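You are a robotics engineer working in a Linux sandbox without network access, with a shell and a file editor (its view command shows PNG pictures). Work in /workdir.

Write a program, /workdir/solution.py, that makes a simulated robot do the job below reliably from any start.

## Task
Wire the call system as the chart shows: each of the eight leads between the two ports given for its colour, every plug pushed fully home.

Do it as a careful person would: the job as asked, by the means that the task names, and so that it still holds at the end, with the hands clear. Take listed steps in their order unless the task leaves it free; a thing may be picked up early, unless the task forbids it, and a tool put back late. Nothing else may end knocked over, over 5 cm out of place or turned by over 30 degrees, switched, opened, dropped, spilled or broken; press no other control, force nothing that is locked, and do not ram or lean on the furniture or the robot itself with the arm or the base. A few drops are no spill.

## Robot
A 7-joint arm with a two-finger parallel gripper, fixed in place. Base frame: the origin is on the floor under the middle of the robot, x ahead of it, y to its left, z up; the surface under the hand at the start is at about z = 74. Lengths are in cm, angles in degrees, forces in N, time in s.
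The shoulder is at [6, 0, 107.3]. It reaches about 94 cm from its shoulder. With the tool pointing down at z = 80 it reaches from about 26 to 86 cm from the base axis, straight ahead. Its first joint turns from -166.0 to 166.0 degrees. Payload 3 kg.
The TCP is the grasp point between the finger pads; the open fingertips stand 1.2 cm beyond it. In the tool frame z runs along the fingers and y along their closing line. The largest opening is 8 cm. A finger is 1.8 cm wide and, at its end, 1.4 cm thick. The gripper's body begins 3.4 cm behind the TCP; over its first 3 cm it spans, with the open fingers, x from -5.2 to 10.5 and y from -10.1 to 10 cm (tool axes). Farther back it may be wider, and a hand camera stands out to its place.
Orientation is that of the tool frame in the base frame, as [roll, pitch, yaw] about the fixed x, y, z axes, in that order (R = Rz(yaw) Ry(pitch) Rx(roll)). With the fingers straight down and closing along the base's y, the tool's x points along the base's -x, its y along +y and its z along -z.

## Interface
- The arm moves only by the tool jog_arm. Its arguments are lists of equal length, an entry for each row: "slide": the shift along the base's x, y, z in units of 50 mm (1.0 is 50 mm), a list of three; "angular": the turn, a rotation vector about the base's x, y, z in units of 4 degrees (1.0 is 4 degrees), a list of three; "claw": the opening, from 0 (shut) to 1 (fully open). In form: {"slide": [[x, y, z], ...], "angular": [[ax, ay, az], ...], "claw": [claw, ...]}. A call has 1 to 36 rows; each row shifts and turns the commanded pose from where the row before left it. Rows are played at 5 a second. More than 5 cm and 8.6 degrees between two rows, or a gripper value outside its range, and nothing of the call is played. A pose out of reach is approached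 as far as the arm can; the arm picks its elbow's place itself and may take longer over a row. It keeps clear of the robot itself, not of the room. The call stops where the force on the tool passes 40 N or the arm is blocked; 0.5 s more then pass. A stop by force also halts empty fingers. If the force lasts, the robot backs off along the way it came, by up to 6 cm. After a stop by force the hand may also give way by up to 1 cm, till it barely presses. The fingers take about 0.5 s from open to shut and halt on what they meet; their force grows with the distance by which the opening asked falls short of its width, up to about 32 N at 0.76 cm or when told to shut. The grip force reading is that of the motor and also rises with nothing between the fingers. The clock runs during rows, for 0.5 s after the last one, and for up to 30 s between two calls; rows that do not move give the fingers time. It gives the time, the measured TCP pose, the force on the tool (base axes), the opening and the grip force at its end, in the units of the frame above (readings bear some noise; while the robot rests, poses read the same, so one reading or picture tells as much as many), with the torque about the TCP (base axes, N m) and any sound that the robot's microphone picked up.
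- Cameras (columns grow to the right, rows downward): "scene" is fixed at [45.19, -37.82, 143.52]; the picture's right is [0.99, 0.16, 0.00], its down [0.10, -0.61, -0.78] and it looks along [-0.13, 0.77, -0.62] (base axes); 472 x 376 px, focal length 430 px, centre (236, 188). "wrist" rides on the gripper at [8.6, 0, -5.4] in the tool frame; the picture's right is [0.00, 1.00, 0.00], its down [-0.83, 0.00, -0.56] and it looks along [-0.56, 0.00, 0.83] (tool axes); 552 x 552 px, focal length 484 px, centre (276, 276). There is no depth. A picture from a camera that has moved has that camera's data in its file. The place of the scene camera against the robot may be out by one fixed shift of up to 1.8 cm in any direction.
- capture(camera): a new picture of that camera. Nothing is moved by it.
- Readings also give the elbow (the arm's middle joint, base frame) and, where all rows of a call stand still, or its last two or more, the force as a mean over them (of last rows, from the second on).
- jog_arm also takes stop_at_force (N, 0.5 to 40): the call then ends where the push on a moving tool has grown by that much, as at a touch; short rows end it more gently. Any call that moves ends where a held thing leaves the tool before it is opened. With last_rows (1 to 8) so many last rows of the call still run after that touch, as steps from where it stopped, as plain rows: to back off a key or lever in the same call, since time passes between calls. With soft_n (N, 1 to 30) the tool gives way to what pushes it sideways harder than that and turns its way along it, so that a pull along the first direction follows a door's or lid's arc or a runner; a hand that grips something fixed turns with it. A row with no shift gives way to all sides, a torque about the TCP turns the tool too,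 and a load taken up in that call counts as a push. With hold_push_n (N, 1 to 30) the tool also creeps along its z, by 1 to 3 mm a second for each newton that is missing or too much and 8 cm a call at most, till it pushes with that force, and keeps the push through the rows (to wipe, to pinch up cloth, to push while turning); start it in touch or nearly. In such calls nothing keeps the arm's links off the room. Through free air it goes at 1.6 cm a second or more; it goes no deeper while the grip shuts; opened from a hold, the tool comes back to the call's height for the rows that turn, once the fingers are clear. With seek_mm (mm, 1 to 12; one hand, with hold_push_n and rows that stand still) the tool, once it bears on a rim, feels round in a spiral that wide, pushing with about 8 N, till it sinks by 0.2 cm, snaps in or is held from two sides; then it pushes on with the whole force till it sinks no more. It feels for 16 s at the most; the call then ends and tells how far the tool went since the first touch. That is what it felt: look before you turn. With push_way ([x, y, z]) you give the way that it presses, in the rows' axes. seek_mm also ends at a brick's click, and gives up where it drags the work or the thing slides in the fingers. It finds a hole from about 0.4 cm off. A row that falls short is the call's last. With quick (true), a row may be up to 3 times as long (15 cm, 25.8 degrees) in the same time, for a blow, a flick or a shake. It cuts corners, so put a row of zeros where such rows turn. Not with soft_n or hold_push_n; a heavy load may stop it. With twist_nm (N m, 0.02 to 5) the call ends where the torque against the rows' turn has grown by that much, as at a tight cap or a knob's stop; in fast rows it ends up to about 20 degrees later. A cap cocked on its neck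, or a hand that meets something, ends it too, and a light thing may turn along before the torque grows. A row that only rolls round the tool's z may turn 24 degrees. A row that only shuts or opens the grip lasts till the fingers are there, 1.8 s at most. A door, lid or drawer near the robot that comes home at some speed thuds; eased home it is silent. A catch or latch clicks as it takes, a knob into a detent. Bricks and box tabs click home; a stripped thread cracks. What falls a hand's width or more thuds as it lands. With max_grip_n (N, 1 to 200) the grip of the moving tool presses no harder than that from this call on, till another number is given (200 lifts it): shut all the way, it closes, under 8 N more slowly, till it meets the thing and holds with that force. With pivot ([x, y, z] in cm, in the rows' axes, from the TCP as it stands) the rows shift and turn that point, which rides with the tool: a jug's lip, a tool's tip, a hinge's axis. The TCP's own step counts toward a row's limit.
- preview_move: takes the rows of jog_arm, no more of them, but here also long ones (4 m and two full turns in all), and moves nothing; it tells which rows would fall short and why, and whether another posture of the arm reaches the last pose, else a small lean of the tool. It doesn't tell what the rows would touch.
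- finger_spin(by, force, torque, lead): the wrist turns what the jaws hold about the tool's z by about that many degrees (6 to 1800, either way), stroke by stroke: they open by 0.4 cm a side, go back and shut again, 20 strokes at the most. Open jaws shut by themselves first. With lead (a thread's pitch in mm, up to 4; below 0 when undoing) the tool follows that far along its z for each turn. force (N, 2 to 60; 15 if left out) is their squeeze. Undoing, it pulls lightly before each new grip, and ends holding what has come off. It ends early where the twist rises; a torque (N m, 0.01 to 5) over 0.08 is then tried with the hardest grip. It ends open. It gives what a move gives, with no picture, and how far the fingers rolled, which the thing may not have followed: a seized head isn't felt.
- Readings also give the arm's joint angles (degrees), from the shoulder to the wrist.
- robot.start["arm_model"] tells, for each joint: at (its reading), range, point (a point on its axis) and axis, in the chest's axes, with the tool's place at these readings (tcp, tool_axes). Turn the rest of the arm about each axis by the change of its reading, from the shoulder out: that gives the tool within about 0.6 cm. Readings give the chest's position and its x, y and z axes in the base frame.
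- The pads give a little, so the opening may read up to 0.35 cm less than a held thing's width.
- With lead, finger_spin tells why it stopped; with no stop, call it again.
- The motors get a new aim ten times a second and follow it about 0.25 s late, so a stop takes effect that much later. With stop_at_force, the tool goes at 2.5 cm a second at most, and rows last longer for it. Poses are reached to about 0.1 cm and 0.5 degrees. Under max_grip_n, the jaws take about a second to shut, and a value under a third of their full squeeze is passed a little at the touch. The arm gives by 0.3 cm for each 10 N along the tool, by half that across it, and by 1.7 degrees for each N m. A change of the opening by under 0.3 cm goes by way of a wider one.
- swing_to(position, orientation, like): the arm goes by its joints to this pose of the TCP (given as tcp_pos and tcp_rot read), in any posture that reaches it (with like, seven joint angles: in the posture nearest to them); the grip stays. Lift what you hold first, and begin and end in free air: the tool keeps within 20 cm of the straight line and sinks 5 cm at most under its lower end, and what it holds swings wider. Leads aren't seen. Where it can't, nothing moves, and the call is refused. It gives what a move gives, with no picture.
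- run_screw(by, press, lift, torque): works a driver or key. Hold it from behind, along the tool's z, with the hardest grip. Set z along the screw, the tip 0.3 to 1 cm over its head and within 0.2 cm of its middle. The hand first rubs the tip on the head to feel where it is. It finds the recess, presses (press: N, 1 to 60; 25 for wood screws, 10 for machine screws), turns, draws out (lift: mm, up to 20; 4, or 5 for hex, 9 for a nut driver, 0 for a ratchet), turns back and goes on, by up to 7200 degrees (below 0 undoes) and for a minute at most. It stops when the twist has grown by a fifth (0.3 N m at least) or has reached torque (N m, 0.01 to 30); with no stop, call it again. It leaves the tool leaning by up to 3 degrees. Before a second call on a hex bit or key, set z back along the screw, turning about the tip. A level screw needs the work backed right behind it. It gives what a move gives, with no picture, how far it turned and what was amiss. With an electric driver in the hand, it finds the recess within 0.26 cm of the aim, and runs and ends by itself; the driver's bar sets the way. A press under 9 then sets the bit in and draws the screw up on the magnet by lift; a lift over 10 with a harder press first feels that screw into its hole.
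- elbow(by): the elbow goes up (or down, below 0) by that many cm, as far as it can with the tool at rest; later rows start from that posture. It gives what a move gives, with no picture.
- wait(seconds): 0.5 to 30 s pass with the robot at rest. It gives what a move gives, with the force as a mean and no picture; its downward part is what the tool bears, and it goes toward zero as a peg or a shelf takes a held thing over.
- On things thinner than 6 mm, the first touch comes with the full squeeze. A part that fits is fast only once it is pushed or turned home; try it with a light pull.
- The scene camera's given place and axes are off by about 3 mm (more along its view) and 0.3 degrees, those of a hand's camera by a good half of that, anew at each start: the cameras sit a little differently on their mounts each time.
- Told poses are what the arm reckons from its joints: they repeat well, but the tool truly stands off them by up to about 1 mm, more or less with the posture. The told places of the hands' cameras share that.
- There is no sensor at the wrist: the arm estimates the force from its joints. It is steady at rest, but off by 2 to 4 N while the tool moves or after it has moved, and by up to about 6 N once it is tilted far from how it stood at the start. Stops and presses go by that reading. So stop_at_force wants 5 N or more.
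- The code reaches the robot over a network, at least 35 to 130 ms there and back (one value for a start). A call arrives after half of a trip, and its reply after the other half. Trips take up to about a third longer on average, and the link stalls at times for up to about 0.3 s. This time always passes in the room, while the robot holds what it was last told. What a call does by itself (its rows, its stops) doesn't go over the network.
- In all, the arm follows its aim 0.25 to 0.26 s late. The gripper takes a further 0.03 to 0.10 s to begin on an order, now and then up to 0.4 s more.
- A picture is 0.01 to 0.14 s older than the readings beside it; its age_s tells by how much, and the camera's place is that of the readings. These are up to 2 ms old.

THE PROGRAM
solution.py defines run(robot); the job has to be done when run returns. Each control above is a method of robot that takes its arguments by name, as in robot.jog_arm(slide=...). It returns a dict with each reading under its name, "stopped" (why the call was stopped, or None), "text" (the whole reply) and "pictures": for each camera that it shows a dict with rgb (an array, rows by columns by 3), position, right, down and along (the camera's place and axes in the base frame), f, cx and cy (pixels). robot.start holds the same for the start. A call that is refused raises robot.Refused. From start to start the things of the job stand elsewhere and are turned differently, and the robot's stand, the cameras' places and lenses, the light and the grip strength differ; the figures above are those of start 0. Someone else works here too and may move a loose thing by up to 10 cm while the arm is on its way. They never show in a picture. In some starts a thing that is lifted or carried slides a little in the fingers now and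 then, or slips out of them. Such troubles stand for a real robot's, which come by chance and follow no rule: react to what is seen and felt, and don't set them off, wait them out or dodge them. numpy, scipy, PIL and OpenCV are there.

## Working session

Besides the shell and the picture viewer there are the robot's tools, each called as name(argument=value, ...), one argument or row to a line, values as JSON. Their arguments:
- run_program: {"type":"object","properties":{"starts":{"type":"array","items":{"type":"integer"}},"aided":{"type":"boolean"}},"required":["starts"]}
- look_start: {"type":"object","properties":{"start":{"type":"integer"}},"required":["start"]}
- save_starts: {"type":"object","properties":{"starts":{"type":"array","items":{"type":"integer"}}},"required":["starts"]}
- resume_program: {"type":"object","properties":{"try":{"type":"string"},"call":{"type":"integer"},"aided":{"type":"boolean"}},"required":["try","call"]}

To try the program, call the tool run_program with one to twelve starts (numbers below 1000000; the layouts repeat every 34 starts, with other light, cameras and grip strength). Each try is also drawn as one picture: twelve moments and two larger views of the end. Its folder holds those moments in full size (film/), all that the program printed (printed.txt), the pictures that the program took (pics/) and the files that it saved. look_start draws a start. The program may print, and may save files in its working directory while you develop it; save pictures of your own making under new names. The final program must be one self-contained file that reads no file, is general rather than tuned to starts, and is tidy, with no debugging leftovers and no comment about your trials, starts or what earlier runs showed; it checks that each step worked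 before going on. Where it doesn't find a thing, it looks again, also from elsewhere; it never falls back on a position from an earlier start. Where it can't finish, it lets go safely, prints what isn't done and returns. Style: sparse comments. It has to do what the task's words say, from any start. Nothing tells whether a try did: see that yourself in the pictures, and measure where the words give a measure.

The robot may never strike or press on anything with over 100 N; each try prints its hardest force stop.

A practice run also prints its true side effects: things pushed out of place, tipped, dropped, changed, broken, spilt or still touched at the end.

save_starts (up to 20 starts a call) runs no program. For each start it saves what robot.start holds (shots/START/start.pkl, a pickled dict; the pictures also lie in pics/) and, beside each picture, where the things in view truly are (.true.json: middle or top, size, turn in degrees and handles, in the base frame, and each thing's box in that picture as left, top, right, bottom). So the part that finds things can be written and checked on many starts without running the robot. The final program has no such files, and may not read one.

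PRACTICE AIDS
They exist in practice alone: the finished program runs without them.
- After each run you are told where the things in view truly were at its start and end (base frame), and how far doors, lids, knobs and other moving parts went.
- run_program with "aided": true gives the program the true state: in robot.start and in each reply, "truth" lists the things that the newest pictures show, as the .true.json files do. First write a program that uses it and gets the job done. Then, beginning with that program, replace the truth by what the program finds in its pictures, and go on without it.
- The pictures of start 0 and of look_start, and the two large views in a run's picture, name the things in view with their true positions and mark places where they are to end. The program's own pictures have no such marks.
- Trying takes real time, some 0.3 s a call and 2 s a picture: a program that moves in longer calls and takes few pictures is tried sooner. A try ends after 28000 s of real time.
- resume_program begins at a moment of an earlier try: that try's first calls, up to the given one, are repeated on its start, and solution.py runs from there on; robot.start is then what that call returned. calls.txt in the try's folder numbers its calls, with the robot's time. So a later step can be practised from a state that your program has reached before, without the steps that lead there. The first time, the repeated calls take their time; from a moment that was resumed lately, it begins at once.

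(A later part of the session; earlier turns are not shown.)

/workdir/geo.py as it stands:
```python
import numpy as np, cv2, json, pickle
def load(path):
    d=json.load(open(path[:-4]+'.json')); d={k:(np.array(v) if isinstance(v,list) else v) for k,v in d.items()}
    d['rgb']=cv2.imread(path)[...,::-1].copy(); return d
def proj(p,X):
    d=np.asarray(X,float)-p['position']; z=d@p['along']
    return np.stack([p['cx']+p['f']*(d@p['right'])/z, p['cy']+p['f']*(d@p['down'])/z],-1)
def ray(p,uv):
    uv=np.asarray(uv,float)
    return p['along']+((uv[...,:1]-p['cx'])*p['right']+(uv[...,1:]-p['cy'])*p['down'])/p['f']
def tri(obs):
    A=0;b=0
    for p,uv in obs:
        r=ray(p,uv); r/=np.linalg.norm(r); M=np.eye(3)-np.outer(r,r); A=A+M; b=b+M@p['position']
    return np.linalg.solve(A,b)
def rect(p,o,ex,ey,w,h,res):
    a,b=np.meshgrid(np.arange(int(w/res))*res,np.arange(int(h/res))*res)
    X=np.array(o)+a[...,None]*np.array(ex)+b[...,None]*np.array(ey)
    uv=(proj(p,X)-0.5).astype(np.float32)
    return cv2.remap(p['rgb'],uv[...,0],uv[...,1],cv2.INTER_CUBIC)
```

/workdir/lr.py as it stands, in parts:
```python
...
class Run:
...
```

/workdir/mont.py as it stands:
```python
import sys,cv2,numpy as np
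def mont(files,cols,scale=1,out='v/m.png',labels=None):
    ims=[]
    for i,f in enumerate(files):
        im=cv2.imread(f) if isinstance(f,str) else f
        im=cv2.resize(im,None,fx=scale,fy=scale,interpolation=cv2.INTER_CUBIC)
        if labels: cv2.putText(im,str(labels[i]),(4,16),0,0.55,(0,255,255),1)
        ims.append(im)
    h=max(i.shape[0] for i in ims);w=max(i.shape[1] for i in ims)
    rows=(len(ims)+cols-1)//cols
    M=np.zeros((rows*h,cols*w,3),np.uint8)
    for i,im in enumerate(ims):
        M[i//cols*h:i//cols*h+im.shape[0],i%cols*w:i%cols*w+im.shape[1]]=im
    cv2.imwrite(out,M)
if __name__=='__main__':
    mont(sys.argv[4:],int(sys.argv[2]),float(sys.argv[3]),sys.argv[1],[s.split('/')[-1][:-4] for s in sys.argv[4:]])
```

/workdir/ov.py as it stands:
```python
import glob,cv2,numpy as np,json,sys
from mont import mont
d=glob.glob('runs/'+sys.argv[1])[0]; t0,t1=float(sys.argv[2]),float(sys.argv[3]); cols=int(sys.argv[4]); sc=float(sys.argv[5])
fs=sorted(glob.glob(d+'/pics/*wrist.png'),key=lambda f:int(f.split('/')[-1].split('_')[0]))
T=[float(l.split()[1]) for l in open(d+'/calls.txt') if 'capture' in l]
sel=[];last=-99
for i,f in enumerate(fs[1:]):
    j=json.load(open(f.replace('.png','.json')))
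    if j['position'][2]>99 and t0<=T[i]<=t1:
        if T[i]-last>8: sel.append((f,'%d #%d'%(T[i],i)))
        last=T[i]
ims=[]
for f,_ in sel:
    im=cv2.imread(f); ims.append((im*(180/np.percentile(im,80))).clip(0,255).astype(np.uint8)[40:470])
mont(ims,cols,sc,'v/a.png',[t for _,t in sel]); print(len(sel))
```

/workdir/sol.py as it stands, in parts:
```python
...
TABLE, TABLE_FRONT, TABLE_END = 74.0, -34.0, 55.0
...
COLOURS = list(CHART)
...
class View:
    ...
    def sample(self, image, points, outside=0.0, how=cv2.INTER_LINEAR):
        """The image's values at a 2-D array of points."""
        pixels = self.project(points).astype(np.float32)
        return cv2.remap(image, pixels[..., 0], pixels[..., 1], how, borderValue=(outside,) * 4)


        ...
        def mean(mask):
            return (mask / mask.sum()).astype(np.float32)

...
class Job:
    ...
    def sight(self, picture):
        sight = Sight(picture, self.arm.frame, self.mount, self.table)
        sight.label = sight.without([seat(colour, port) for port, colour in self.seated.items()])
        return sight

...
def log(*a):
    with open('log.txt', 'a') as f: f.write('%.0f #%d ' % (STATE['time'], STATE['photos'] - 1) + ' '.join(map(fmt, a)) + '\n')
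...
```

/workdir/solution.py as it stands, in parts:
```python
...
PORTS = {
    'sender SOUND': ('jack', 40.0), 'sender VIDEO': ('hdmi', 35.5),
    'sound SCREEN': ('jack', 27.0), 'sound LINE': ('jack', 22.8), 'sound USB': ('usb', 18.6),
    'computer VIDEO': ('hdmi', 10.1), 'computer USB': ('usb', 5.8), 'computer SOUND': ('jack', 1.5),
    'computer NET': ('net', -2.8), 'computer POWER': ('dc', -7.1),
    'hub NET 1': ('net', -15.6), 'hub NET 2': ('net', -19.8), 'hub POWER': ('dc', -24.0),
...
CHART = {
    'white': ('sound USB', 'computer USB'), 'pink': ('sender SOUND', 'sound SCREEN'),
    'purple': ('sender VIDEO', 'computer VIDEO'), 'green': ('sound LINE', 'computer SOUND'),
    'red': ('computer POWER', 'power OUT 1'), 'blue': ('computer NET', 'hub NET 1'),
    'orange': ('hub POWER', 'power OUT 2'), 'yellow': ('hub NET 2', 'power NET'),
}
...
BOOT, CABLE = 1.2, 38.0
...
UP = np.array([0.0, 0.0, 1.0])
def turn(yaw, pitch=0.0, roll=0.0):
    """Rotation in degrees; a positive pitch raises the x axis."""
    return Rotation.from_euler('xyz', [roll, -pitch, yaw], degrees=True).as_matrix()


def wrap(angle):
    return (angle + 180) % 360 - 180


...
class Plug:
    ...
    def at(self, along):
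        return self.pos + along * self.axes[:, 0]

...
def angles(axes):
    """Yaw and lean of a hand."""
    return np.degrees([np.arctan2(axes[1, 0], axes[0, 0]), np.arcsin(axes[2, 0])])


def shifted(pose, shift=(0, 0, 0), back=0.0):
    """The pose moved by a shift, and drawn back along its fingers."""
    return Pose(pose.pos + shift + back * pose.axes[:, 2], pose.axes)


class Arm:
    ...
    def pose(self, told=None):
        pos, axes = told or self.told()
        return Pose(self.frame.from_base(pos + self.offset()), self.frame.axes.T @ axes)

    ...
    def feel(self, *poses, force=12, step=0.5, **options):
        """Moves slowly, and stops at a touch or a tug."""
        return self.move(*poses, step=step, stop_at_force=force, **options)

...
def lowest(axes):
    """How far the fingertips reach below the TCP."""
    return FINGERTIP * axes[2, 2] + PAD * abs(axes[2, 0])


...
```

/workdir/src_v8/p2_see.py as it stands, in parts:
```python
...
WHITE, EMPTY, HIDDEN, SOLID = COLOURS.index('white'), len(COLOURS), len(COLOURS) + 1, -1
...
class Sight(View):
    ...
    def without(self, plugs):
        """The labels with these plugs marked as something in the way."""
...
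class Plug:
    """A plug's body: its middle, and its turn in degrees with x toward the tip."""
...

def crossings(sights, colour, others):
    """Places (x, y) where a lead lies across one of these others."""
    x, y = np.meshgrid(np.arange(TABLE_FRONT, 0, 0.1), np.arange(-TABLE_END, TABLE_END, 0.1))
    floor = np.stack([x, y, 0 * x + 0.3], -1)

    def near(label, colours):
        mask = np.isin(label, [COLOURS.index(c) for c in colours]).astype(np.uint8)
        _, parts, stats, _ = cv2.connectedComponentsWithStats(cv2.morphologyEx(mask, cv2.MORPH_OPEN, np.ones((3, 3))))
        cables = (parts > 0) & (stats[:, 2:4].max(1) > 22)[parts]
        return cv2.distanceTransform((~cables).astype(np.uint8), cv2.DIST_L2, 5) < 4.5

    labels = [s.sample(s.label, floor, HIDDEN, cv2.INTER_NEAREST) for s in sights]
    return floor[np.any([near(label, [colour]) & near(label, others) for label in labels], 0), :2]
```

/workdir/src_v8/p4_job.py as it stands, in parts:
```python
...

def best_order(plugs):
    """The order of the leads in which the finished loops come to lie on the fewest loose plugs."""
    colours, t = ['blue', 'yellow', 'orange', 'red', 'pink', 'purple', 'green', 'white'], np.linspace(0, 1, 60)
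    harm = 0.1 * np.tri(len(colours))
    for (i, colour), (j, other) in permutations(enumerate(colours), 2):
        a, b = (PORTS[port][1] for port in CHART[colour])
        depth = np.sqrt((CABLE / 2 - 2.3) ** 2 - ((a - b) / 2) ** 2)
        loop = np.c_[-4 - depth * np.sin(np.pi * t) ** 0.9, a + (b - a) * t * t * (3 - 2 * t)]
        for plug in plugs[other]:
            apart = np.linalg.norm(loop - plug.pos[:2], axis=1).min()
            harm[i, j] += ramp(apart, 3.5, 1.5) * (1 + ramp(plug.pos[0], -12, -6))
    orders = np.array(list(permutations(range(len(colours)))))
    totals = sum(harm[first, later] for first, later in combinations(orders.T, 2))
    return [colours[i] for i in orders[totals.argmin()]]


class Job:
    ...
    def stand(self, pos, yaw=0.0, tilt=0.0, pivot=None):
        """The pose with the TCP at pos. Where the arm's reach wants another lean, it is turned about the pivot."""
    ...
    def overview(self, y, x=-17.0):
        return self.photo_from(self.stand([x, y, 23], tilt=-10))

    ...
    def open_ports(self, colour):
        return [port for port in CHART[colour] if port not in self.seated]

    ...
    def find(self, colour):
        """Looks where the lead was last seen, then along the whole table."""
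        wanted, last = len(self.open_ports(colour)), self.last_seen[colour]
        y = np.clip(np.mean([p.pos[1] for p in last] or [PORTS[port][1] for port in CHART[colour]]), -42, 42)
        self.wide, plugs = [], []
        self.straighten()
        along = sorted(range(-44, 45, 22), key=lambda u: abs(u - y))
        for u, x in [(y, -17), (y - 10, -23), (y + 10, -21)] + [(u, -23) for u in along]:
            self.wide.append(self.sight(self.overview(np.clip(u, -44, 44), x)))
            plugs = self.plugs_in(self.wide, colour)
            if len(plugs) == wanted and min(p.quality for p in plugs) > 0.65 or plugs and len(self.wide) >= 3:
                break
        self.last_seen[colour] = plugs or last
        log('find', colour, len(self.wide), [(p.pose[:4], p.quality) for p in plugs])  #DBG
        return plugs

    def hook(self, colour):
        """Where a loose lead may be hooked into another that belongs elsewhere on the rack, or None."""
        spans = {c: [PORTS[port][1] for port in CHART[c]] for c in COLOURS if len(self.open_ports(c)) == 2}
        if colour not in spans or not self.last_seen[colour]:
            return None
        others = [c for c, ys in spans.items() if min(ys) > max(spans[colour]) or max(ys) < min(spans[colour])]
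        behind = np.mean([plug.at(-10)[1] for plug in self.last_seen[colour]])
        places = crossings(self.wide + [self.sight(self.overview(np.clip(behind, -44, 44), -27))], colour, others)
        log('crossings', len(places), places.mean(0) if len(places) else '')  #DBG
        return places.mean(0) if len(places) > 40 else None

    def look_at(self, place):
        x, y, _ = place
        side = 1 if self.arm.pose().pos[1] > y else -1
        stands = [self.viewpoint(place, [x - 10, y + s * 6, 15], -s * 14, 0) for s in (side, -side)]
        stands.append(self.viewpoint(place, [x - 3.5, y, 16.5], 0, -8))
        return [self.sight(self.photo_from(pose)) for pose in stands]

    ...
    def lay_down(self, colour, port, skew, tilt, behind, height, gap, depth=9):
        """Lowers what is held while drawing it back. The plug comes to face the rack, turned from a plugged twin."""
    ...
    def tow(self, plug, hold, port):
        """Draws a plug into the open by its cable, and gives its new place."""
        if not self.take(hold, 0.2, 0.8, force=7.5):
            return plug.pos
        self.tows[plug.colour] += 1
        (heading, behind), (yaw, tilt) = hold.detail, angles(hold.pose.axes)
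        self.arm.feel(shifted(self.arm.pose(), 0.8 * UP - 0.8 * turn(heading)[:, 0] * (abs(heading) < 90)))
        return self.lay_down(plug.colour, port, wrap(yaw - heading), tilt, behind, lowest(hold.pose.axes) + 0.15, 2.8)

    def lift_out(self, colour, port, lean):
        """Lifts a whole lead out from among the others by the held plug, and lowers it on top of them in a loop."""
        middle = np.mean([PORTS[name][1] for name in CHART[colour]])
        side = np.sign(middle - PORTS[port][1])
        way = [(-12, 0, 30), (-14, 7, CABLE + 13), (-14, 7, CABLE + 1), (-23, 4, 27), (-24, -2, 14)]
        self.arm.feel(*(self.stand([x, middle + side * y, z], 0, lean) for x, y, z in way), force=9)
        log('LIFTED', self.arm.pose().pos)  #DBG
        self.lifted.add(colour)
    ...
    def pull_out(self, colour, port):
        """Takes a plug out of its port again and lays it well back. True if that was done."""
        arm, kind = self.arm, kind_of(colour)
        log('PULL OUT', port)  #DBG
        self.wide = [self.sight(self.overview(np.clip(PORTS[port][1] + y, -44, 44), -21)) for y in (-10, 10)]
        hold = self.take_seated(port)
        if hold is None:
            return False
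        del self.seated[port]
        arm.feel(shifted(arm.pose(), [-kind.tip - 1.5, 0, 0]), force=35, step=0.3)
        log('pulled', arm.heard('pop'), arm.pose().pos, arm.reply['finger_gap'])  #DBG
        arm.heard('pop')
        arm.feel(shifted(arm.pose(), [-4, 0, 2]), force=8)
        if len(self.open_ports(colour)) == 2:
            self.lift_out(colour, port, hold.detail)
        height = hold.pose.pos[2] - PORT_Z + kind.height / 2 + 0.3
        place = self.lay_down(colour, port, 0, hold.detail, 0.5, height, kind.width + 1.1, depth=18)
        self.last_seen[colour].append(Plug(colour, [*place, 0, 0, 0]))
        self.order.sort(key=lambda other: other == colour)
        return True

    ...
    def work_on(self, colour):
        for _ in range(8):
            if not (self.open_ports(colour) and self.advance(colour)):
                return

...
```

```bash
cd /workdir && cat hk.py | head -40; cat lr.py; ls runs/042_start126 | head; grep -n "find red" -A1 runs/042_start*/log.txt | grep crossings | cut -c1-90
```

```text
import glob,cv2,numpy as np,sys,re
from lr import Run
from mont import mont
ims=[];lab=[]
for d in sorted(glob.glob('runs/'+sys.argv[1])):
    r=Run(d)
    for l in open(d+'/log.txt'):
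        if re.search('crossings|UNHOOK|!|LOST|SEATED|Error',l): print(d[-2:],l.strip()[:130])
        if re.search('BEFORE|AFTER',l):
            im=r.img(int(l.split()[1][1:]),1); ims.append((im*(180/np.percentile(im,80))).clip(0,255).astype(np.uint8)[:450]); lab.append(d[-2:]+' '+' '.join(l.split()[2:]))
mont(ims,int(sys.argv[2]),float(sys.argv[3]),'v/a.png',lab)
import glob,pickle,sys,numpy as np,cv2
from geo import load
from mont import mont
class Run:
    def __init__(s,d):
        s.d=d if d.startswith('runs') else glob.glob('runs/'+d)[0]
        s.fs=sorted(glob.glob(s.d+'/pics/*wrist.png'),key=lambda f:int(f.split('/')[-1].split('_')[0]))[1:]
        s.ev=pickle.load(open(s.d+'/events.pkl','rb')) if glob.glob(s.d+'/events.pkl') else []
    def pic(s,i): return load(s.fs[i])
    def img(s,i,g=1.4): return (cv2.imread(s.fs[i])*g).clip(0,255).astype(np.uint8)
    def sight(s,i):
        import sol
        o,yaw,m,tb=[e for e in s.ev if e[0]=='rig'][-1][2]
        return sol.Sight(s.pic(i),sol.Frame(o[0],o[1],yaw,o[2]),m,tb)
if __name__=='__main__':
    ims=[];lab=[]
    for a in sys.argv[3:]:
        d,idx=a.split(':'); r=Run(d)
        for i in idx.split(','): ims.append(r.img(int(i))); lab.append(r.d.split('start')[1]+'#'+i)
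    mont(ims,int(sys.argv[1]),float(sys.argv[2]),'v/a.png',lab)
calls.txt
events.pkl
film
film.png
log.txt
pics
printed.txt
solution.py
runs/042_start103/log.txt-54-407 #51 crossings 0 
runs/042_start104/log.txt-50-334 #48 crossings 276 [-27.18 5.09]
runs/042_start105/log.txt-21-205 #26 crossings 172 [-26.28 6.25]
runs/042_start107/log.txt-52-339 #51 crossings 84 [-31.61 -2.65]
runs/042_start109/log.txt-47-348 #53 crossings 886 [-22.12 -2.06]
runs/042_start110/log.txt-103-889 #108 crossings 414 [-22.93 -8.82]
runs/042_start112/log.txt-38-251 #37 crossings 51 [-25.10 2.48]
runs/042_start123/log.txt-37-264 #40 crossings 0 
runs/042_start124/log.txt-43-363 #45 crossings 0 
runs/042_start125/log.txt-35-262 #37 crossings 576 [-20.36 -0.30]
runs/042_start125/log.txt-41-291 #43 crossings 465 [-21.46 -0.52]
runs/042_start126/log.txt-35-247 #37 crossings 823 [-23.94 0.71]
runs/042_start135/log.txt-44-307 #45 crossings 0 
```

```bash
cd /workdir && python3 lr.py 4 0.8 042_start104:48 042_start105:26 042_start107:51 042_start109:53 042_start110:108 042_start112:37 042_start125:37 042_start126:37
```

```text
(no output)
```

View /workdir/v/a.png

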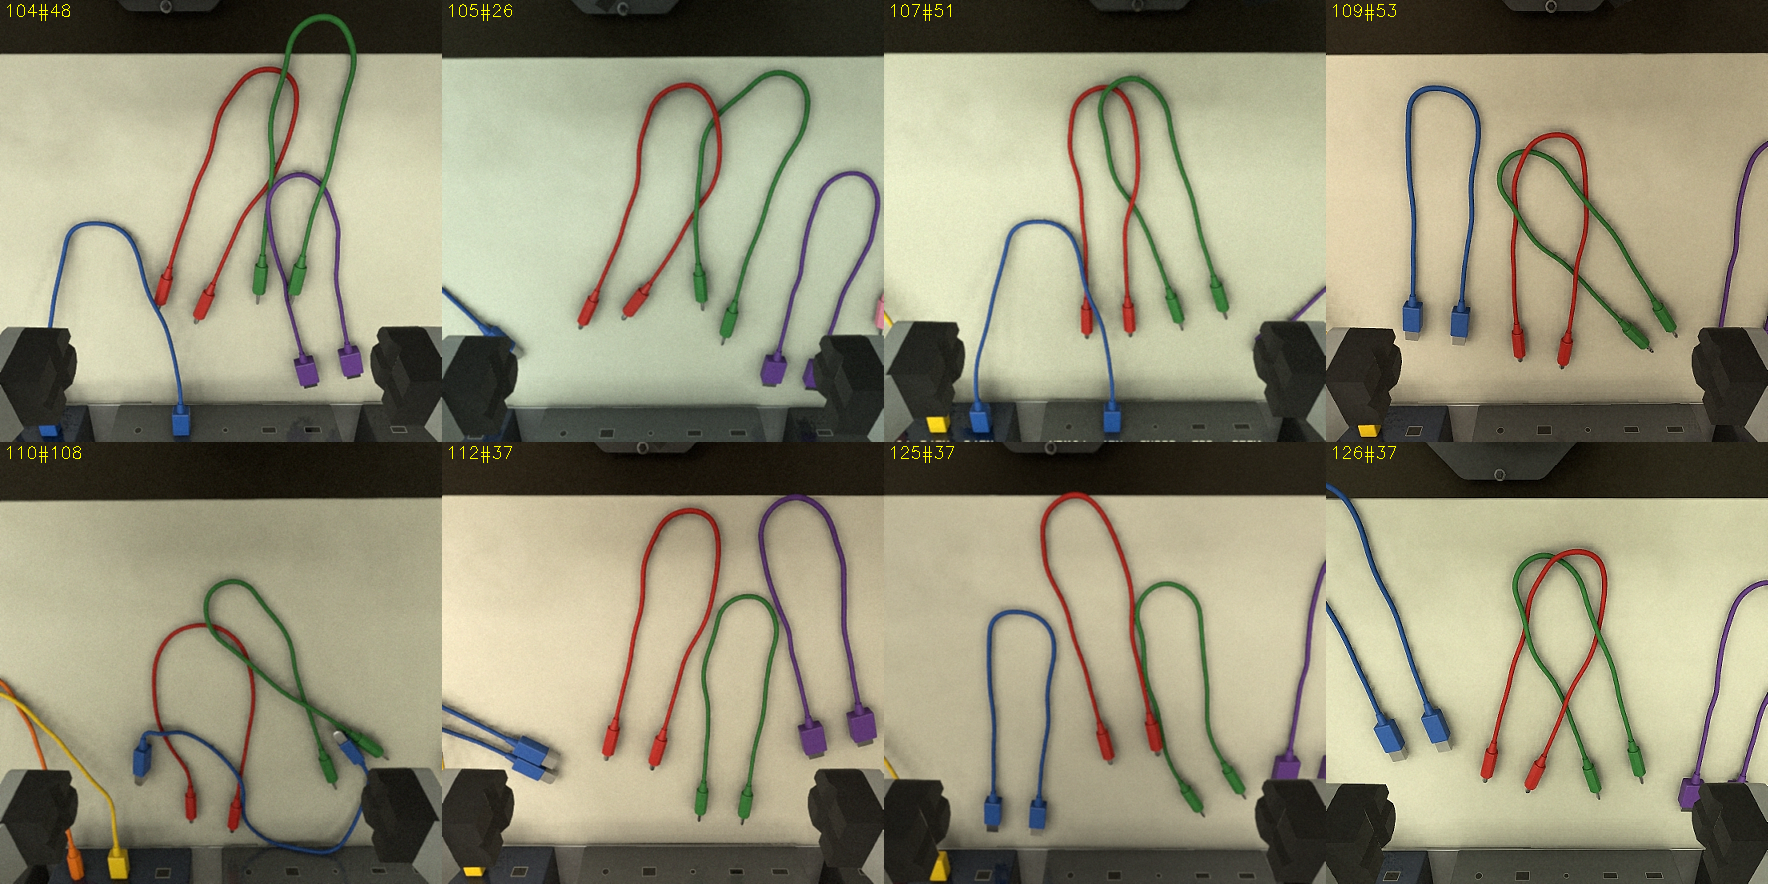

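```bash
cd /workdir && python3 - <<'E'
import re
s=open('src/p2_see.py').read()
i=s.index('def crossings(')
s=s[:i]+'''def weave(sight, colours):
    """The place (x, y) where two leads lie over and under each other by turns, or None."""
    x, y = np.meshgrid(np.arange(TABLE_FRONT, 0, 0.08), sight.pos[1] + np.arange(-20, 20, 0.08))
    floor = np.stack([x, y, 0 * x + 0.3], -1)
    label = sight.sample(sight.label, floor, HIDDEN, cv2.INTER_NEAREST)

    def cable(colour):
        _, parts, stats, _ = cv2.connectedComponentsWithStats((label == COLOURS.index(colour)).astype(np.uint8))
        return (parts > 0) & (stats[:, cv2.CC_STAT_AREA] > 60)[parts]

    def pieces(lead, bridges):
        return len(np.unique(cv2.connectedComponents((lead | bridges).astype(np.uint8))[1][lead]))

    leads = [cable(colour) for colour in colours]
    meeting = np.all([cv2.distanceTransform((~lead).astype(np.uint8), cv2.DIST_L2, 5) < 7 for lead in leads], 0)
    log('cuts', colours, [pieces(lead, False) - pieces(lead, meeting) for lead in leads])  #DBG
    return floor[meeting, :2].mean(0) if all(pieces(lead, meeting) < pieces(lead, False) for lead in leads) else None


'''
open('src/p2_see.py','w').write(s)
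E
tail -c 300 src_v7/p2_see.py | cat -A | tail -4
python3 build.py dev sol.py
cat > t29.py <<'E'
import sol,glob,re,numpy as np
from lr import Run
sol.log=lambda *a: print(*a,end=' ')
for d in sorted(glob.glob('runs/042*')):
    r=Run(d); c=None
    for l in open(d+'/log.txt'):
        w=l.split()
        if len(w)>3 and w[2]=='find': c=w[3]
        if len(w)>3 and w[2]=='crossings' and int(w[3])>0:
            s=r.sight(int(w[1][1:]))
            print(d[-3:],w[1],w[3],end=' ')
            for o in {'red':['green'],'pink':['white'],'white':['pink'],'blue':['red','orange'],'orange':['blue'],'green':['red'],'yellow':['blue'],'purple':['pink']}[c]:
                print(sol.weave(s,(c,o)),end='; ')
            print()
E
python3 t29.py
```

```text
        balls.append(np.c_[points[keep], np.minimum(radius[keep], 0.55), np.full(keep.sum(), i)])$
    return np.concatenate(balls)$
$
$
103 #15 207 cuts ('blue', 'red') [0, 0] None; cuts ('blue', 'orange') [0, 0] None; 
103 #62 415 cuts ('pink', 'white') [0, 0] None; 
104 #48 276 cuts ('red', 'green') [2, 0] None; 
104 #70 653 cuts ('white', 'pink') [2, 0] None; 
105 #15 680 cuts ('orange', 'blue') [1, 3] [-21.33936552 -19.48984434]; 
105 #26 172 cuts ('red', 'green') [1, 1] [-25.35856823   6.03474499]; 
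107 #51 84 cuts ('red', 'green') [1, 1] [-26.91031812  -2.14716167]; 
107 #84 302 cuts ('white', 'pink') [1, 0] None; 
109 #53 886 cuts ('red', 'green') [2, 2] [-22.17849735  -2.27430603]; 
109 #212 741 cuts ('white', 'pink') [2, 2] [-23.36635161  30.96729832]; 
110 #15 261 cuts ('blue', 'red') [2, 0] None; cuts ('blue', 'orange') [0, 0] None; 
110 #27 360 cuts ('blue', 'red') [1, 0] None; cuts ('blue', 'orange') [0, 0] None; 
110 #72 443 cuts ('blue', 'red') [0, 0] None; cuts ('blue', 'orange') [0, 0] None; 
110 #79 530 cuts ('blue', 'red') [0, 0] None; cuts ('blue', 'orange') [0, 0] None; 
110 #108 414 cuts ('red', 'green') [1, 0] None; 
110 #130 579 cuts ('white', 'pink') [0, 0] None; 
110 #152 376 cuts ('green', 'red') [0, 0] None; 
112 #26 761 cuts ('orange', 'blue') [2, 2] [-20.48803606 -17.87055077]; 
112 #37 51 cuts ('red', 'green') [0, 0] None; 
112 #77 691 cuts ('pink', 'white') [0, 0] None; 
123 #26 33 cuts ('orange', 'blue') [0, 0] None; 
123 #81 438 cuts ('white', 'pink') [0, 1] None; 
124 #15 641 cuts ('orange', 'blue') [1, 3] [-23.21863095 -18.83604321]; 
125 #37 576 cuts ('red', 'green') [0, 0] None; 
125 #43 465 cuts ('red', 'green') [0, 0] None; 
125 #87 662 cuts ('white', 'pink') [0, 0] None; 
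126 #37 823 cuts ('red', 'green') [2, 2] [-23.91412179   0.66327882]; 
126 #90 478 cuts ('pink', 'white') [1, 0] None; 
135 #26 546 cuts ('orange', 'blue') [1, 0] None; 
135 #89 645 cuts ('white', 'pink') [0, 1] None; 
```

```bash
cd /workdir && python3 - <<'E'
s=open('src/p4_job.py').read()
i=s.index('    def hook(self'); j=s.index('    def look_at(')
s=s[:i]+'''    def hook(self, colour):
        """Where a loose lead is woven into another whose ports are too far off to leave them so, or None."""
        lying = {c: np.mean([plug.at(-10)[1] for plug in plugs]) for c, plugs in self.last_seen.items()
                 if plugs and len(self.open_ports(c)) == 2}
        for other, y in lying.items():
            if abs(y - lying.get(colour, np.inf)) < 16 and abs(midway(other) - midway(colour)) > 0.7 * CABLE:
                place = weave(self.sight(self.overview(np.clip((y + lying[colour]) / 2, -44, 44), -27)), (colour, other))
                if place is not None:
                    return place
        return None

'''+s[j:]
s=s.replace('''def best_order(plugs):''','''def midway(colour):
    return np.mean([PORTS[port][1] for port in CHART[colour]])


def best_order(plugs):''')
s=s.replace('''        y = np.clip(np.mean([p.pos[1] for p in last] or [PORTS[port][1] for port in CHART[colour]]), -42, 42)''',
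'''        y = np.clip(np.mean([p.pos[1] for p in last] or [midway(colour)]), -42, 42)''')
s=s.replace('''        self.tows[plug.colour] += 1
        (heading, behind), (yaw, tilt) = hold.detail, angles(hold.pose.axes)
        self.arm.feel(shifted(self.arm.pose(), 0.8 * UP - 0.8 * turn(heading)[:, 0] * (abs(heading) < 90)))
        return self.lay_down(plug.colour, port, wrap(yaw - heading), tilt, behind, lowest(hold.pose.axes) + 0.15, 2.8)

    def lift_out(self, colour, port, lean):
        """Lifts a whole lead out from among the others by the held plug, and lowers it on top of them in a loop."""
        middle = np.mean([PORTS[name][1] for name in CHART[colour]])
        side = np.sign(middle - PORTS[port][1])
        way = [(-12, 0, 30), (-14, 7, CABLE + 13), (-14, 7, CABLE + 1), (-23, 4, 27), (-24, -2, 14)]
        self.arm.feel(*(self.stand([x, middle + side * y, z], 0, lean) for x, y, z in way), force=9)
''','''        colour, (heading, behind), (yaw, tilt) = plug.colour, hold.detail, angles(hold.pose.axes)
        skew = wrap(yaw - heading)
        self.arm.feel(shifted(self.arm.pose(), 0.8 * UP - 0.8 * turn(heading)[:, 0] * (abs(heading) < 90)))
        # Plugs that are still side by side after a tow have their cable twisted together; hanging undoes that.
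        if self.tows[colour] and sum(np.linalg.norm(p.pos - plug.pos) < 2.6 for p in self.last_seen[colour]) > 1:
            self.lift_out(colour, port, np.clip(skew, -60, 60), tilt)
        self.tows[colour] += 1
        return self.lay_down(colour, port, skew, tilt, behind, lowest(hold.pose.axes) + 0.15, 2.8)

    def lift_out(self, colour, port, yaw, lean):
        """Lifts a whole lead out from among the others by the held end, and lowers it on top of them in a loop."""
        side = np.sign(midway(colour) - PORTS[port][1])
        way = [(-12, 0, 30), (-14, 7, CABLE + 13), (-14, 7, CABLE + 1), (-23, 4, 27), (-24, -2, 14)]
        self.arm.feel(*(self.stand([x, midway(colour) + side * y, z], yaw, lean) for x, y, z in way), force=9)
''')
s=s.replace("self.lift_out(colour, port, hold.detail)","self.lift_out(colour, port, 0, hold.detail)")
open('src/p4_job.py','w').write(s)
E
cat > exp.py <<'E'
def experiment(job):
    job.work_on('green')
    job.overview(10, -23)
E
python3 mkexp.py 042_start126 778; cp solution.py s126.py; python3 mkexp.py 042_start109 738
```

```text
['354', '777.0', 's', 'elbow'] 10
['342', '736.0', 's', 'elbow'] 10
```

resume_program(
  try="042_start109",
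  call=342,
)

```text
start 109: the program ran to its end; ended at 1441 s after 314 calls; force stops 2, the hardest at 40 N; side effects: none; picture: runs/043_start109/film.png
truly, at the start (base frame, cm): white lead middle [3.5, 46.9, 74.3]; white plug middle [6.7, 58.8, 74.6], turned -24.0 degrees; white plug middle [10.2, 56.4, 74.6], turned -25.0 degrees; pink lead middle [11.0, 52.1, 74.3]; pink plug middle [20.3, 59.8, 74.6], turned -59.0 degrees; pink plug middle [22.7, 56.1, 74.6], turned -59.0 degrees; purple lead middle [19.8, 43.5, 74.3]; purple plug middle [26.6, 53.4, 74.6], turned -45.0 degrees; purple plug middle [29.7, 50.2, 74.6], turned -45.0 degrees; green lead middle [31.0, 31.8, 74.4]; green plug middle [30.9, 43.8, 74.6], turned -13.0 degrees; green plug middle [34.2, 43.6, 74.6], turned -3.0 degrees; red lead middle [32.6, 30.1, 74.4]; red plug middle [40.2, 39.9, 74.6], turned -52.0 degrees; red plug middle [42.6, 36.0, 74.6], turned -42.0 degrees; blue lead middle [36.4, 21.5, 74.3]
truly, at the end (base frame, cm): white lead middle [3.5, 46.9, 74.3]; white plug middle [6.7, 58.8, 74.6], turned -24.0 degrees; white plug middle [10.2, 56.4, 74.6], turned -25.0 degrees; pink lead middle [11.0, 52.1, 74.3]; pink plug middle [20.4, 59.8, 74.6], turned -59.0 degrees; pink plug middle [22.7, 56.1, 74.6], turned -59.0 degrees; purple lead middle [20.9, 53.9, 75.9]; purple plug middle [18.8, 69.8, 77.5], turned -45.0 degrees; purple plug middle [36.8, 51.8, 77.5], turned -46.0 degrees; green lead middle [19.8, 44.0, 75.1]; green plug middle [28.0, 60.9, 77.5], turned -45.0 degrees; green plug middle [26.4, 26.0, 74.6], turned -141.0 degrees; red lead middle [50.6, 23.8, 76.0]; red plug middle [49.0, 39.6, 77.5], turned -44.0 degrees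; red plug middle [66.2, 22.4, 77.5], turned -45.0 degrees; blue lead middle [42.2, 23.8, 75.0]
```

```bash
cd /workdir && python3 sl.py '043_start109'; cut -c1-170 runs/043_start109/log.txt | sed -n 12,75p
```

```text
== runs/043_start109/log.txt ['1429', '#96']
   0 #-1  
   739 #0 green 1 #3(-15.4 3.9 0.6 y15 p0 r1) g9.99 #6(-15.7 5.4 0.6 y26 p1 r-1) g11.14 #9p0.28@-21 3 b6.1 TAKE0.37 spot -20 8
   796 #11 green 1 #14(-18.3 7.3 0.6 y1 p0 r-3) g3.73 #17(-18.2 9.5 0.6 y20 p0 r-1) g6.82 #20p0.26@-24 7 b6.1 TAKE0.37 LIFTED [-24.03 9.98 14.10] spot -12 2
   903 #22 green 1 #25(-11.6 3.0 0.6 y5 p1 r-6) g13.01 #28(-12.2 1.4 0.7 y-15 p-3 r3) g4.64 #31p0.18@-17 3 b5.1 TAKE0.37 LIFTED [-23.82 14.21 13.76] spot -12 11 !LIM40(-17 11 1)
   1015 #35 green 3 #38(-12.2 11.2 0.7 y0 p-1 r0) g2.32 #41(-12.6 10.5 1.6 y-19 p0 r-4) g0.08 TAKE0.00
   1055 #44 green 2 #47(-11.6 11.7 0.5 y-1 p1 r-8) g12.93 #50(-12.5 10.1 0.7 y-27 p-5 r-1) g2.15 #53p0.32@-16 12 b4.6 #56p0.08@-16 12 b3.6 !LIM40(-16 12 1) TAKE0.38 LIFTED [-23.89 10.65 14.03] spot -21 -1
   1170 #58 green 1 #61(-20.7 -0.6 0.6 y-5 p1 r-8) g6.27 #64(-20.7 -2.0 0.6 y-6 p1 r-6) g8.22 #67p0.61@-24 -0 b3.6 #70p0.55@-29 1 b9.1 TAKE0.37 LIFTED [-24.06 9.97 14.14] spot -14 -9
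   1293 #72 green 1 #75(-16.1 -4.1 0.7 y39 p-1 r-3) g7.41 #78(-14.7 -6.1 0.7 y27 p0 r6) g8.58 #81p0.89@-22 -9 b7.6 #84p0.77@-23 -9 b8.6 PULL OUT computer NET g0.00 TAKE1.50 !POP(-5 -3 4) spot -22 -2
  ok: green
739 #0 find green 1 (([-15.79 5.43 0.66 25.42] 0.84) ([-15.40 3.89 0.61 14.27] 0.74))
746 #3 inspect green [-15.37 3.85 0.59 14.65 0.38 0.96] 0.83 
746 #3 grip 9.99 rel [-1.58 -0.25 1.40] skew 32.00 gap 3.43 lean 20 entry [0.00 0.00]
754 #6 inspect green [-15.72 5.42 0.58 26.12 1.00 -0.57] 0.83 
754 #6 grip 11.14 rel [-0.45 0.09 1.40] skew -12.00 gap 2.52 lean 20 entry [0.00 0.00]
762 #9 pinch 0.28 [-21.29 2.51 1.28] [12.67 0.00] gap 1.57 head/behind (12.67 6.10) entry [0.00 0.00]
774 #9 take 0.37 [0.02 -0.01 0.01] (0.00 0.50 -0.50)
776 #9 spot -20.00 8.00 hand [-26.10 8.00 1.35] [0.00 0.00] 1.20
796 #11 find green 1 (([-18.29 9.54 0.62 18.86] 0.86) ([-18.33 7.35 0.62 1.20] 0.89))
802 #14 inspect green [-18.28 7.32 0.58 1.17 0.42 -2.83] 0.85 
802 #14 grip 3.73 rel [-1.58 -0.34 1.39] skew 32.00 gap 3.43 lean 20 entry [0.00 0.00]
809 #17 inspect green [-18.24 9.54 0.58 19.81 0.46 -0.80] 0.85 
809 #17 grip 6.82 rel [-0.46 -0.02 1.40] skew 0.00 gap 1.67 lean 20 entry [0.00 0.00]
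817 #20 pinch 0.26 [-24.35 7.13 1.28] [3.17 0.00] gap 1.60 head/behind (3.17 6.10) entry [0.00 0.00]
829 #20 take 0.37 [0.08 -0.11 0.29] (2.60 -0.60 5.90)
873 #20 LIFTED [-24.03 9.98 14.10]
873 #20 spot -12.00 2.00 hand [-18.10 2.00 1.35] [0.00 0.00] 0.20
903 #22 find green 1 (([-11.67 3.04 0.63 4.98] 0.87) ([-12.24 1.44 0.61 -15.27] 0.77))
910 #25 inspect green [-11.61 3.00 0.57 4.79 0.78 -5.96] 0.83 
910 #25 grip 13.01 rel [-0.42 -0.34 1.37] skew 22.00 gap 2.92 lean 20 entry [0.61 -0.35]
917 #28 inspect green [-12.25 1.40 0.69 -14.96 -2.94 2.87] 0.67 
917 #28 grip 4.64 rel [-1.58 -0.20 1.41] skew 32.00 gap 3.43 lean 20 entry [0.00 0.00]
925 #31 pinch 0.18 [-16.68 2.71 1.28] [4.79 0.00] gap 1.64 head/behind (4.79 5.10) entry [0.00 0.00]
937 #31 take 0.37 [0.02 -0.02 0.07] (0.80 0.50 1.00)
980 #31 LIFTED [-23.82 14.21 13.76]
980 #31 spot -12.00 11.00 hand [-17.10 11.00 1.35] [0.00 0.00] 0.45
995 #32   !move [-17.03 11.03 1.36] None (1.00 0.30 -1.00) stopped in row 2: the force on the tool passed its limit at 40 N (the readings are from after the stop); the co
1015 #35 find green 3 (([-12.15 11.21 0.73 -0.34] 0.65) ([-12.65 10.56 1.69 -18.76] 0.68))
1022 #38 inspect green [-12.18 11.21 0.72 0.44 -1.12 0.09] 0.60 
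1022 #38 grip 2.32 rel [-1.36 0.12 1.08] skew -32.00 gap 3.43 lean 13 entry [0.00 1.40]
1028 #41 inspect green [-12.58 10.50 1.65 -18.77 0.09 -3.50] 0.72 
1028 #41 grip 0.08 rel [-0.60 -0.07 1.10] skew 0.00 gap 2.11 lean 13 entry [0.00 0.00]
1039 #41 take 0.00 [-0.03 0.04 -0.07] (0.50 0.50 1.10)
1055 #44 find green 2 (([-11.59 11.72 0.44 -1.29] 0.81) ([-12.44 10.16 0.60 -25.96] 0.87))
1062 #47 inspect green [-11.59 11.67 0.54 -0.69 1.04 -7.75] 0.87 
1062 #47 grip 12.93 rel [-0.46 -0.19 1.39] skew 0.69 gap 1.69 lean 20 entry [-1.05 1.82]
1070 #50 inspect green [-12.50 10.13 0.71 -26.63 -4.98 -1.09] 0.62 
1070 #50 grip 2.15 rel [-1.60 -0.16 1.32] skew 22.00 gap 2.92 lean 20 entry [0.00 0.00]
1079 #53 pinch 0.32 [-16.17 11.86 1.28] [-2.71 -0.00] gap 1.71 head/behind (-2.71 4.60) entry [0.70 0.00]
1087 #56 pinch 0.08 [-15.70 11.74 1.28] [-24.65 -0.00] gap 1.57 head/behind (-24.65 3.60) entry [0.00 0.00]
1096 #56   !move [-15.68 11.73 1.31] None (-0.60 1.00 0.50) stopped in row 5: the force on the tool passed its limit at 40 N (the readings are from after the stop); the c
1098 #56 take 0.38 [0.02 -0.00 0.03] (-0.50 0.50 0.20)
1140 #56 LIFTED [-23.89 10.65 14.03]
1140 #56 spot -21.00 -1.00 hand [-24.60 -1.00 1.35] [0.00 0.00] 0.64
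1170 #58 find green 1 (([-20.74 -0.59 0.63 -4.30] 0.86) ([-20.78 -1.97 0.63 -5.36] 0.87))
1176 #61 inspect green [-20.69 -0.60 0.57 -4.66 1.21 -7.63] 0.85 
1176 #61 grip 6.27 rel [-1.58 0.08 1.42] skew -32.00 gap 3.43 lean 20 entry [0.00 0.00]
1183 #64 inspect green [-20.74 -2.01 0.58 -6.10 1.15 -6.14] 0.84 
1183 #64 grip 8.22 rel [-1.58 -0.42 1.36] skew 32.00 gap 3.43 lean 20 entry [0.00 0.00]
1191 #67 pinch 0.61 [-24.31 -0.31 1.44] [-4.66 -9.00] gap 1.50 head/behind (-4.66 3.60) entry [0.00 0.00]
1199 #70 pinch 0.55 [-29.22 0.58 1.28] [-16.10 -0.00] gap 2.25 head/behind (-36.10 9.10) entry [0.00 0.00]
1212 #70 take 0.37 [-0.01 -0.06 0.07] (1.00 0.50 1.20)
1257 #70 LIFTED [-24.06 9.97 14.14]
1257 #70 spot -14.00 -9.00 hand [-23.10 -9.00 1.35] [20.00 0.00] 1.07
1293 #72 find green 1 (([-16.12 -4.04 0.63 38.88] 0.88) ([-14.75 -6.05 0.61 27.25] 0.82))
1299 #75 inspect green [-16.14 -4.07 0.68 39.03 -1.38 -2.77] 0.84 
1299 #75 grip 7.41 rel [-0.46 -0.07 1.40] skew 0.00 gap 1.67 lean 20 entry [-0.35 0.61]
1306 #78 inspect green [-14.73 -6.08 0.65 27.45 0.17 6.17] 0.79 
1306 #78 grip 8.58 rel [-0.46 0.15 1.39] skew 0.00 gap 1.67 lean 20 entry [-0.61 -0.35]
1314 #81 pinch 0.89 [-22.17 -8.60 1.28] [0.00 0.00] gap 2.41 head/behind (25.03 7.60) entry [0.00 -2.10]
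1322 #84 pinch 0.77 [-22.86 -8.58 1.61] [0.00 -9.00] gap 1.93 head/behind (-8.57 8.60) entry [0.00 0.00]
1322 #84 PULL OUT computer NET
1335 #89 grip 0.00 rel [-0.45 0.00 0.97] skew 0.00 gap 2.58 lean 6 entry [0.00 0.00]
1345 #89 take 1.50 [0.05 0.05 -0.07] (2.60 0.20 1.20)
```

```bash
cd /workdir && python3 ov.py 043_start109 0 1700 5 0.65
```

```text
13
```

View /workdir/v/a.png

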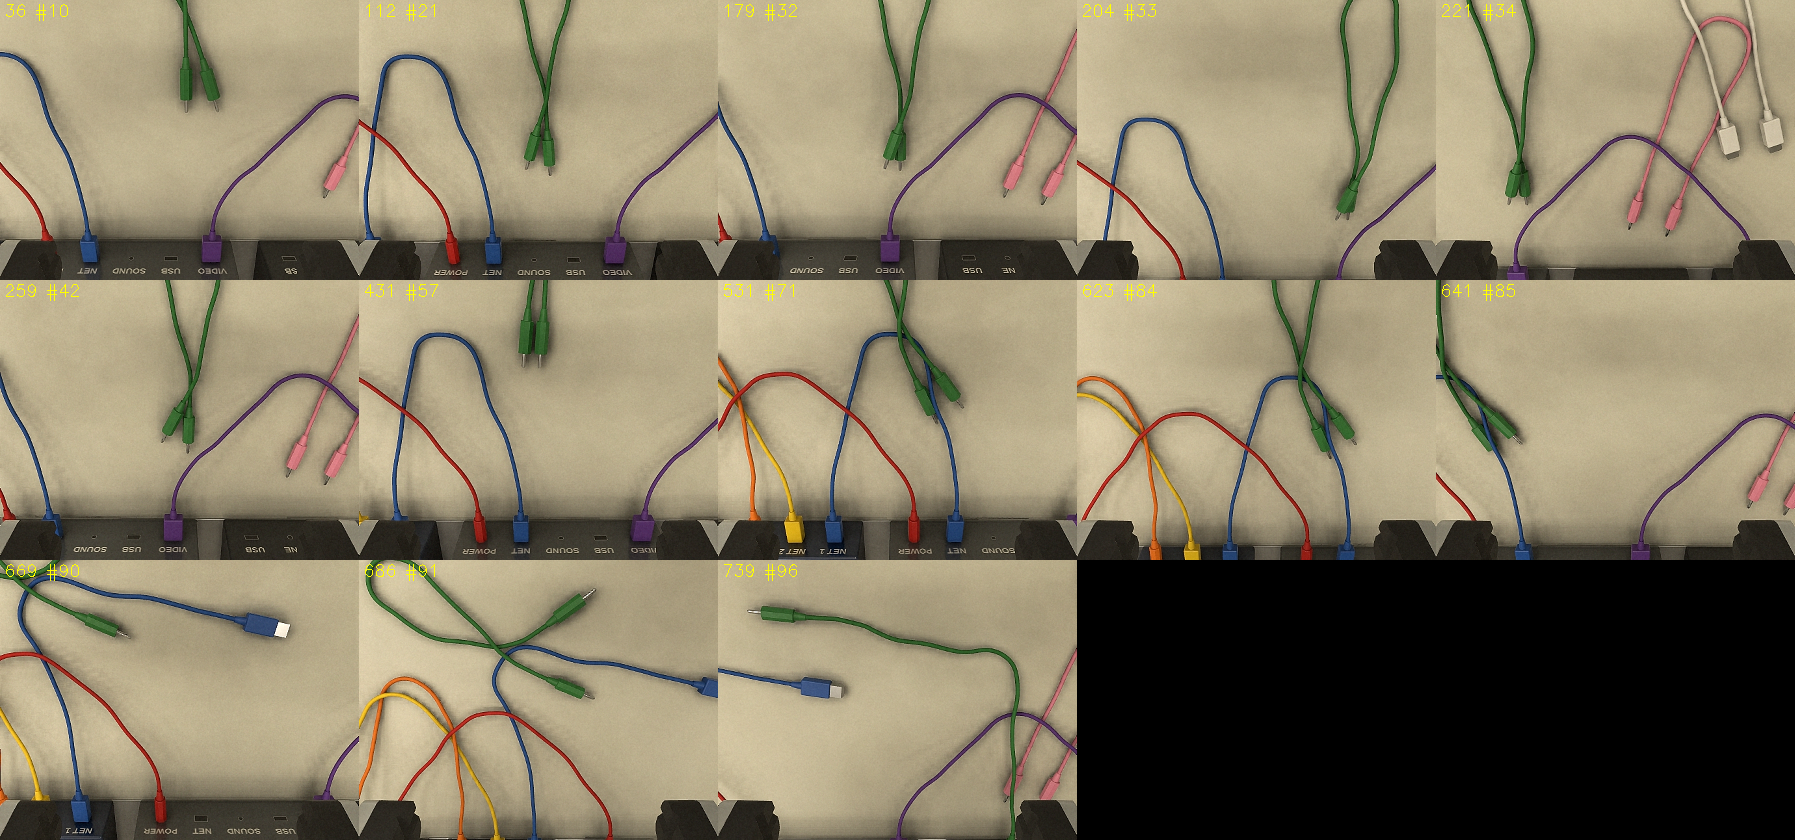

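```bash
cd /workdir && grep -n "def without" -A14 src/p2_see.py; grep -n "def outlines" -A14 src/p2_see.py; grep -n "def sample" -A8 src/p*.py; cat > t30.py <<'E'
import sol,glob,numpy as np,cv2,sys,pickle
from itertools import product
from lr import Run
disc=np.array([(x,y,0) for x,y in product(np.arange(-1.3,1.31,0.1),repeat=2) if np.hypot(x,y)<1.3])
out=[]
for d in sorted(sum((glob.glob('runs/%s*'%b) for b in ('038','040','042','043')),[])):
    r=Run(d)
    for name,idx,a in r.ev:
        if name=='pinch' and a[4] is not None and a[4][0]<1.2:
            c,pose,line,seen,h,mid=a
            s=r.sight(idx); lab=s.without([sol.Plug(c,pose)])
            area=(s.sample(lab,line[:,None]+disc,sol.HIDDEN,cv2.INTER_NEAREST)==sol.COLOURS.index(c)).sum(1)*0.01
            i=int(round((h[5][1]-2.6)*2))
            out.append((d[5:8]+'_start'+d.split('start')[1],idx,c,i,area[i],area))
pickle.dump(out,open('t30.pkl','wb'))
for c in sol.COLOURS:
    print(c,np.sort([round(o[4],2) for o in out if o[2]==c and not (c=='green' and o[0][-3:] in('126','109'))]))
print(np.sort([round(o[4],2) for o in out if o[2]=='green' and o[0][-3:] in('126','109')]))
print([(i,round(np.median([o[4] for o in out if o[3]==i and o[2]!='green'] or [0]),2)) for i in range(8)])
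for o in out:
    if o[0][:3]=='043': print(o[1],o[3],np.round(o[5],1))
E
python3 t30.py
```

```text
62:    def without(self, plugs):
63-        """The labels with these plugs marked as something in the way."""
64-        label = self.label.copy()
65-        for plug in plugs:
66-            body, boot, tip = plug.outlines()
67-            label[(self.cover([body, boot, tip], 5) > 0) & (label == COLOURS.index(plug.colour))] = HIDDEN
68-            label[(self.cover([tip], 8) > 0) & (label == WHITE)] = HIDDEN
69-        return label
70-
71-    def evidence(self, colour):
72-        """How surely each pixel shows the colour, and whether it can tell: other things may be in front."""
73-        other = (self.label != COLOURS.index(colour)) & (self.label != EMPTY)
74-        return self.maps[colour].astype(np.float32), 1 - cv2.dilate(other.astype(np.float32), np.ones((5, 5)))
75-
76-
88:    def outlines(self):
89-        """Corners of the body, of the boot behind it, and of the tip."""
90-        length, width, height, tip, outline = self.kind
91-        angles = np.radians(np.arange(22.5, 360, 45))
92-        ring = np.stack([np.cos(angles), np.sin(angles)], -1) / np.cos(angles[0])
93-        section, metal = ring * width / 2, ring * (outline[0] - 0.15) / 2
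94-        if outline[1]:
95-            section = np.sign(ring) * [width / 2, height / 2] - 0.08 * np.sign(ring) * (abs(ring) < 0.9)
96-            metal = np.sign(ring) * (np.array(outline) - 0.1) / 2
97-        end = length / 2
98-        parts = (((-end, section), (end, section)), ((-end - BOOT, 0.25 * ring), (-end, 0.36 * ring)),
99-                 ((end, metal), (end + tip, metal)))
100-        return [self.pos + np.array([(x, *p) for x, cut in part for p in cut]) @ self.axes.T for part in parts]
101-
102-    def shell(self, boot=1.0):
src/p0_base.py:104:    def sample(self, image, points, outside=0.0, how=cv2.INTER_LINEAR):
src/p0_base.py-105-        """The image's values at a 2-D array of points."""
src/p0_base.py-106-        pixels = self.project(points).astype(np.float32)
src/p0_base.py-107-        return cv2.remap(image, pixels[..., 0], pixels[..., 1], how, borderValue=(outside,) * 4)
src/p0_base.py-108-
src/p0_base.py-109-
white [0.45 0.48 0.51 0.56 0.76 0.79 0.8  0.82 0.84 0.86 0.87 0.89 0.89 0.91]
pink [0.44 0.9  0.99 1.03 1.04 1.04 1.08 1.09 1.1  1.1  1.22 1.45 1.45 1.52
 1.56 1.6  1.61 1.69 1.71 1.79 1.8  1.84 1.85 1.86 1.87 1.92 1.93 1.95
 1.96 2.01 2.13 2.34]
purple [0.6  0.84 0.91 0.92 0.93 0.93 0.95 0.98 0.98 1.01 1.01 1.01 1.01 1.02
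 1.15]
green [0.4  0.76 0.79 0.82 0.82 0.92 0.92 0.95 0.97 0.98]
red [0.53 0.53 0.54 0.56 0.76 0.95 0.96 0.96 0.99 0.99 1.01 1.01]
blue [0.33 0.36 0.37 0.39 0.54 0.7  0.88 0.91 0.94 0.95 0.95 0.96 0.97 0.98
 0.98 0.99 0.99 0.99 1.   1.   1.01 1.01]
orange [0.4  0.56 0.58 0.96 1.   1.03 1.04 1.04 1.05 1.1 ]
yellow [0.64 1.05]
[0.   0.   0.   0.   0.   0.4  0.42 0.86 0.92 1.06 1.12 1.14 1.14 1.16
 1.18 1.18 1.18 1.2  1.24 1.24 1.25 1.28 1.32 1.41 1.42 1.43 1.44 1.45
 1.45 1.46 1.46 1.46 1.47 1.48 1.48 1.48 1.48 1.49 1.49 1.49 1.5  1.51
 1.52 1.53 1.54 1.55 1.55 1.55 1.55 1.56 1.56 1.59 1.59 1.6  1.6  1.61
 1.61 1.62 1.66 1.67 1.74 1.83 1.9 ]
[(0, np.float64(0.39)), (1, np.float64(0.54)), (2, np.float64(0.9)), (3, np.float64(0.98)), (4, np.float64(1.09)), (5, np.float64(1.0)), (6, np.float64(0.99)), (7, np.float64(1.04))]
9 7 [0. 0. 0. 0. 0. 0. 0. 0. 0. 0. 0. 0. 0. 0. 0. 0. 0. 0.]
20 7 [0. 0. 0. 0. 0. 0. 0. 0. 0. 0. 0. 0. 0. 0. 0. 0. 0. 0.]
31 5 [0. 0. 0. 0. 0. 0. 0. 0. 0. 0. 0. 0. 0. 0. 0. 0. 0. 0.]
53 4 [0.8 1.  1.2 1.5 1.9 2.  1.9 1.4 1.1 1.  1.  1.  1.  1.  1.  1.  1.  1. ]
56 2 [0. 0. 0. 0. 0. 0. 0. 0. 0. 0. 0. 0. 0. 0. 0. 0. 0. 0.]
67 2 [0.4 0.6 0.9 1.2 1.4 1.6 1.7 1.8 1.8 1.8 1.7 1.7 1.7 1.7 1.7 1.7 1.6 1.2]
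70 13 [0. 0. 0. 0. 0. 0. 0. 0. 0. 0. 0. 0. 0. 0. 0. 0. 0. 0.]
81 10 [0.4 0.6 0.8 1.2 1.5 1.8 2.  2.1 2.  1.9 1.8 1.8 1.7 1.9 1.9 1.6 1.2 1.1]
84 12 [0.3 0.5 0.6 0.8 1.1 1.3 1.4 1.6 1.6 1.6 1.6 1.7 1.7 1.7 1.7 1.5 1.1 0.9]
```

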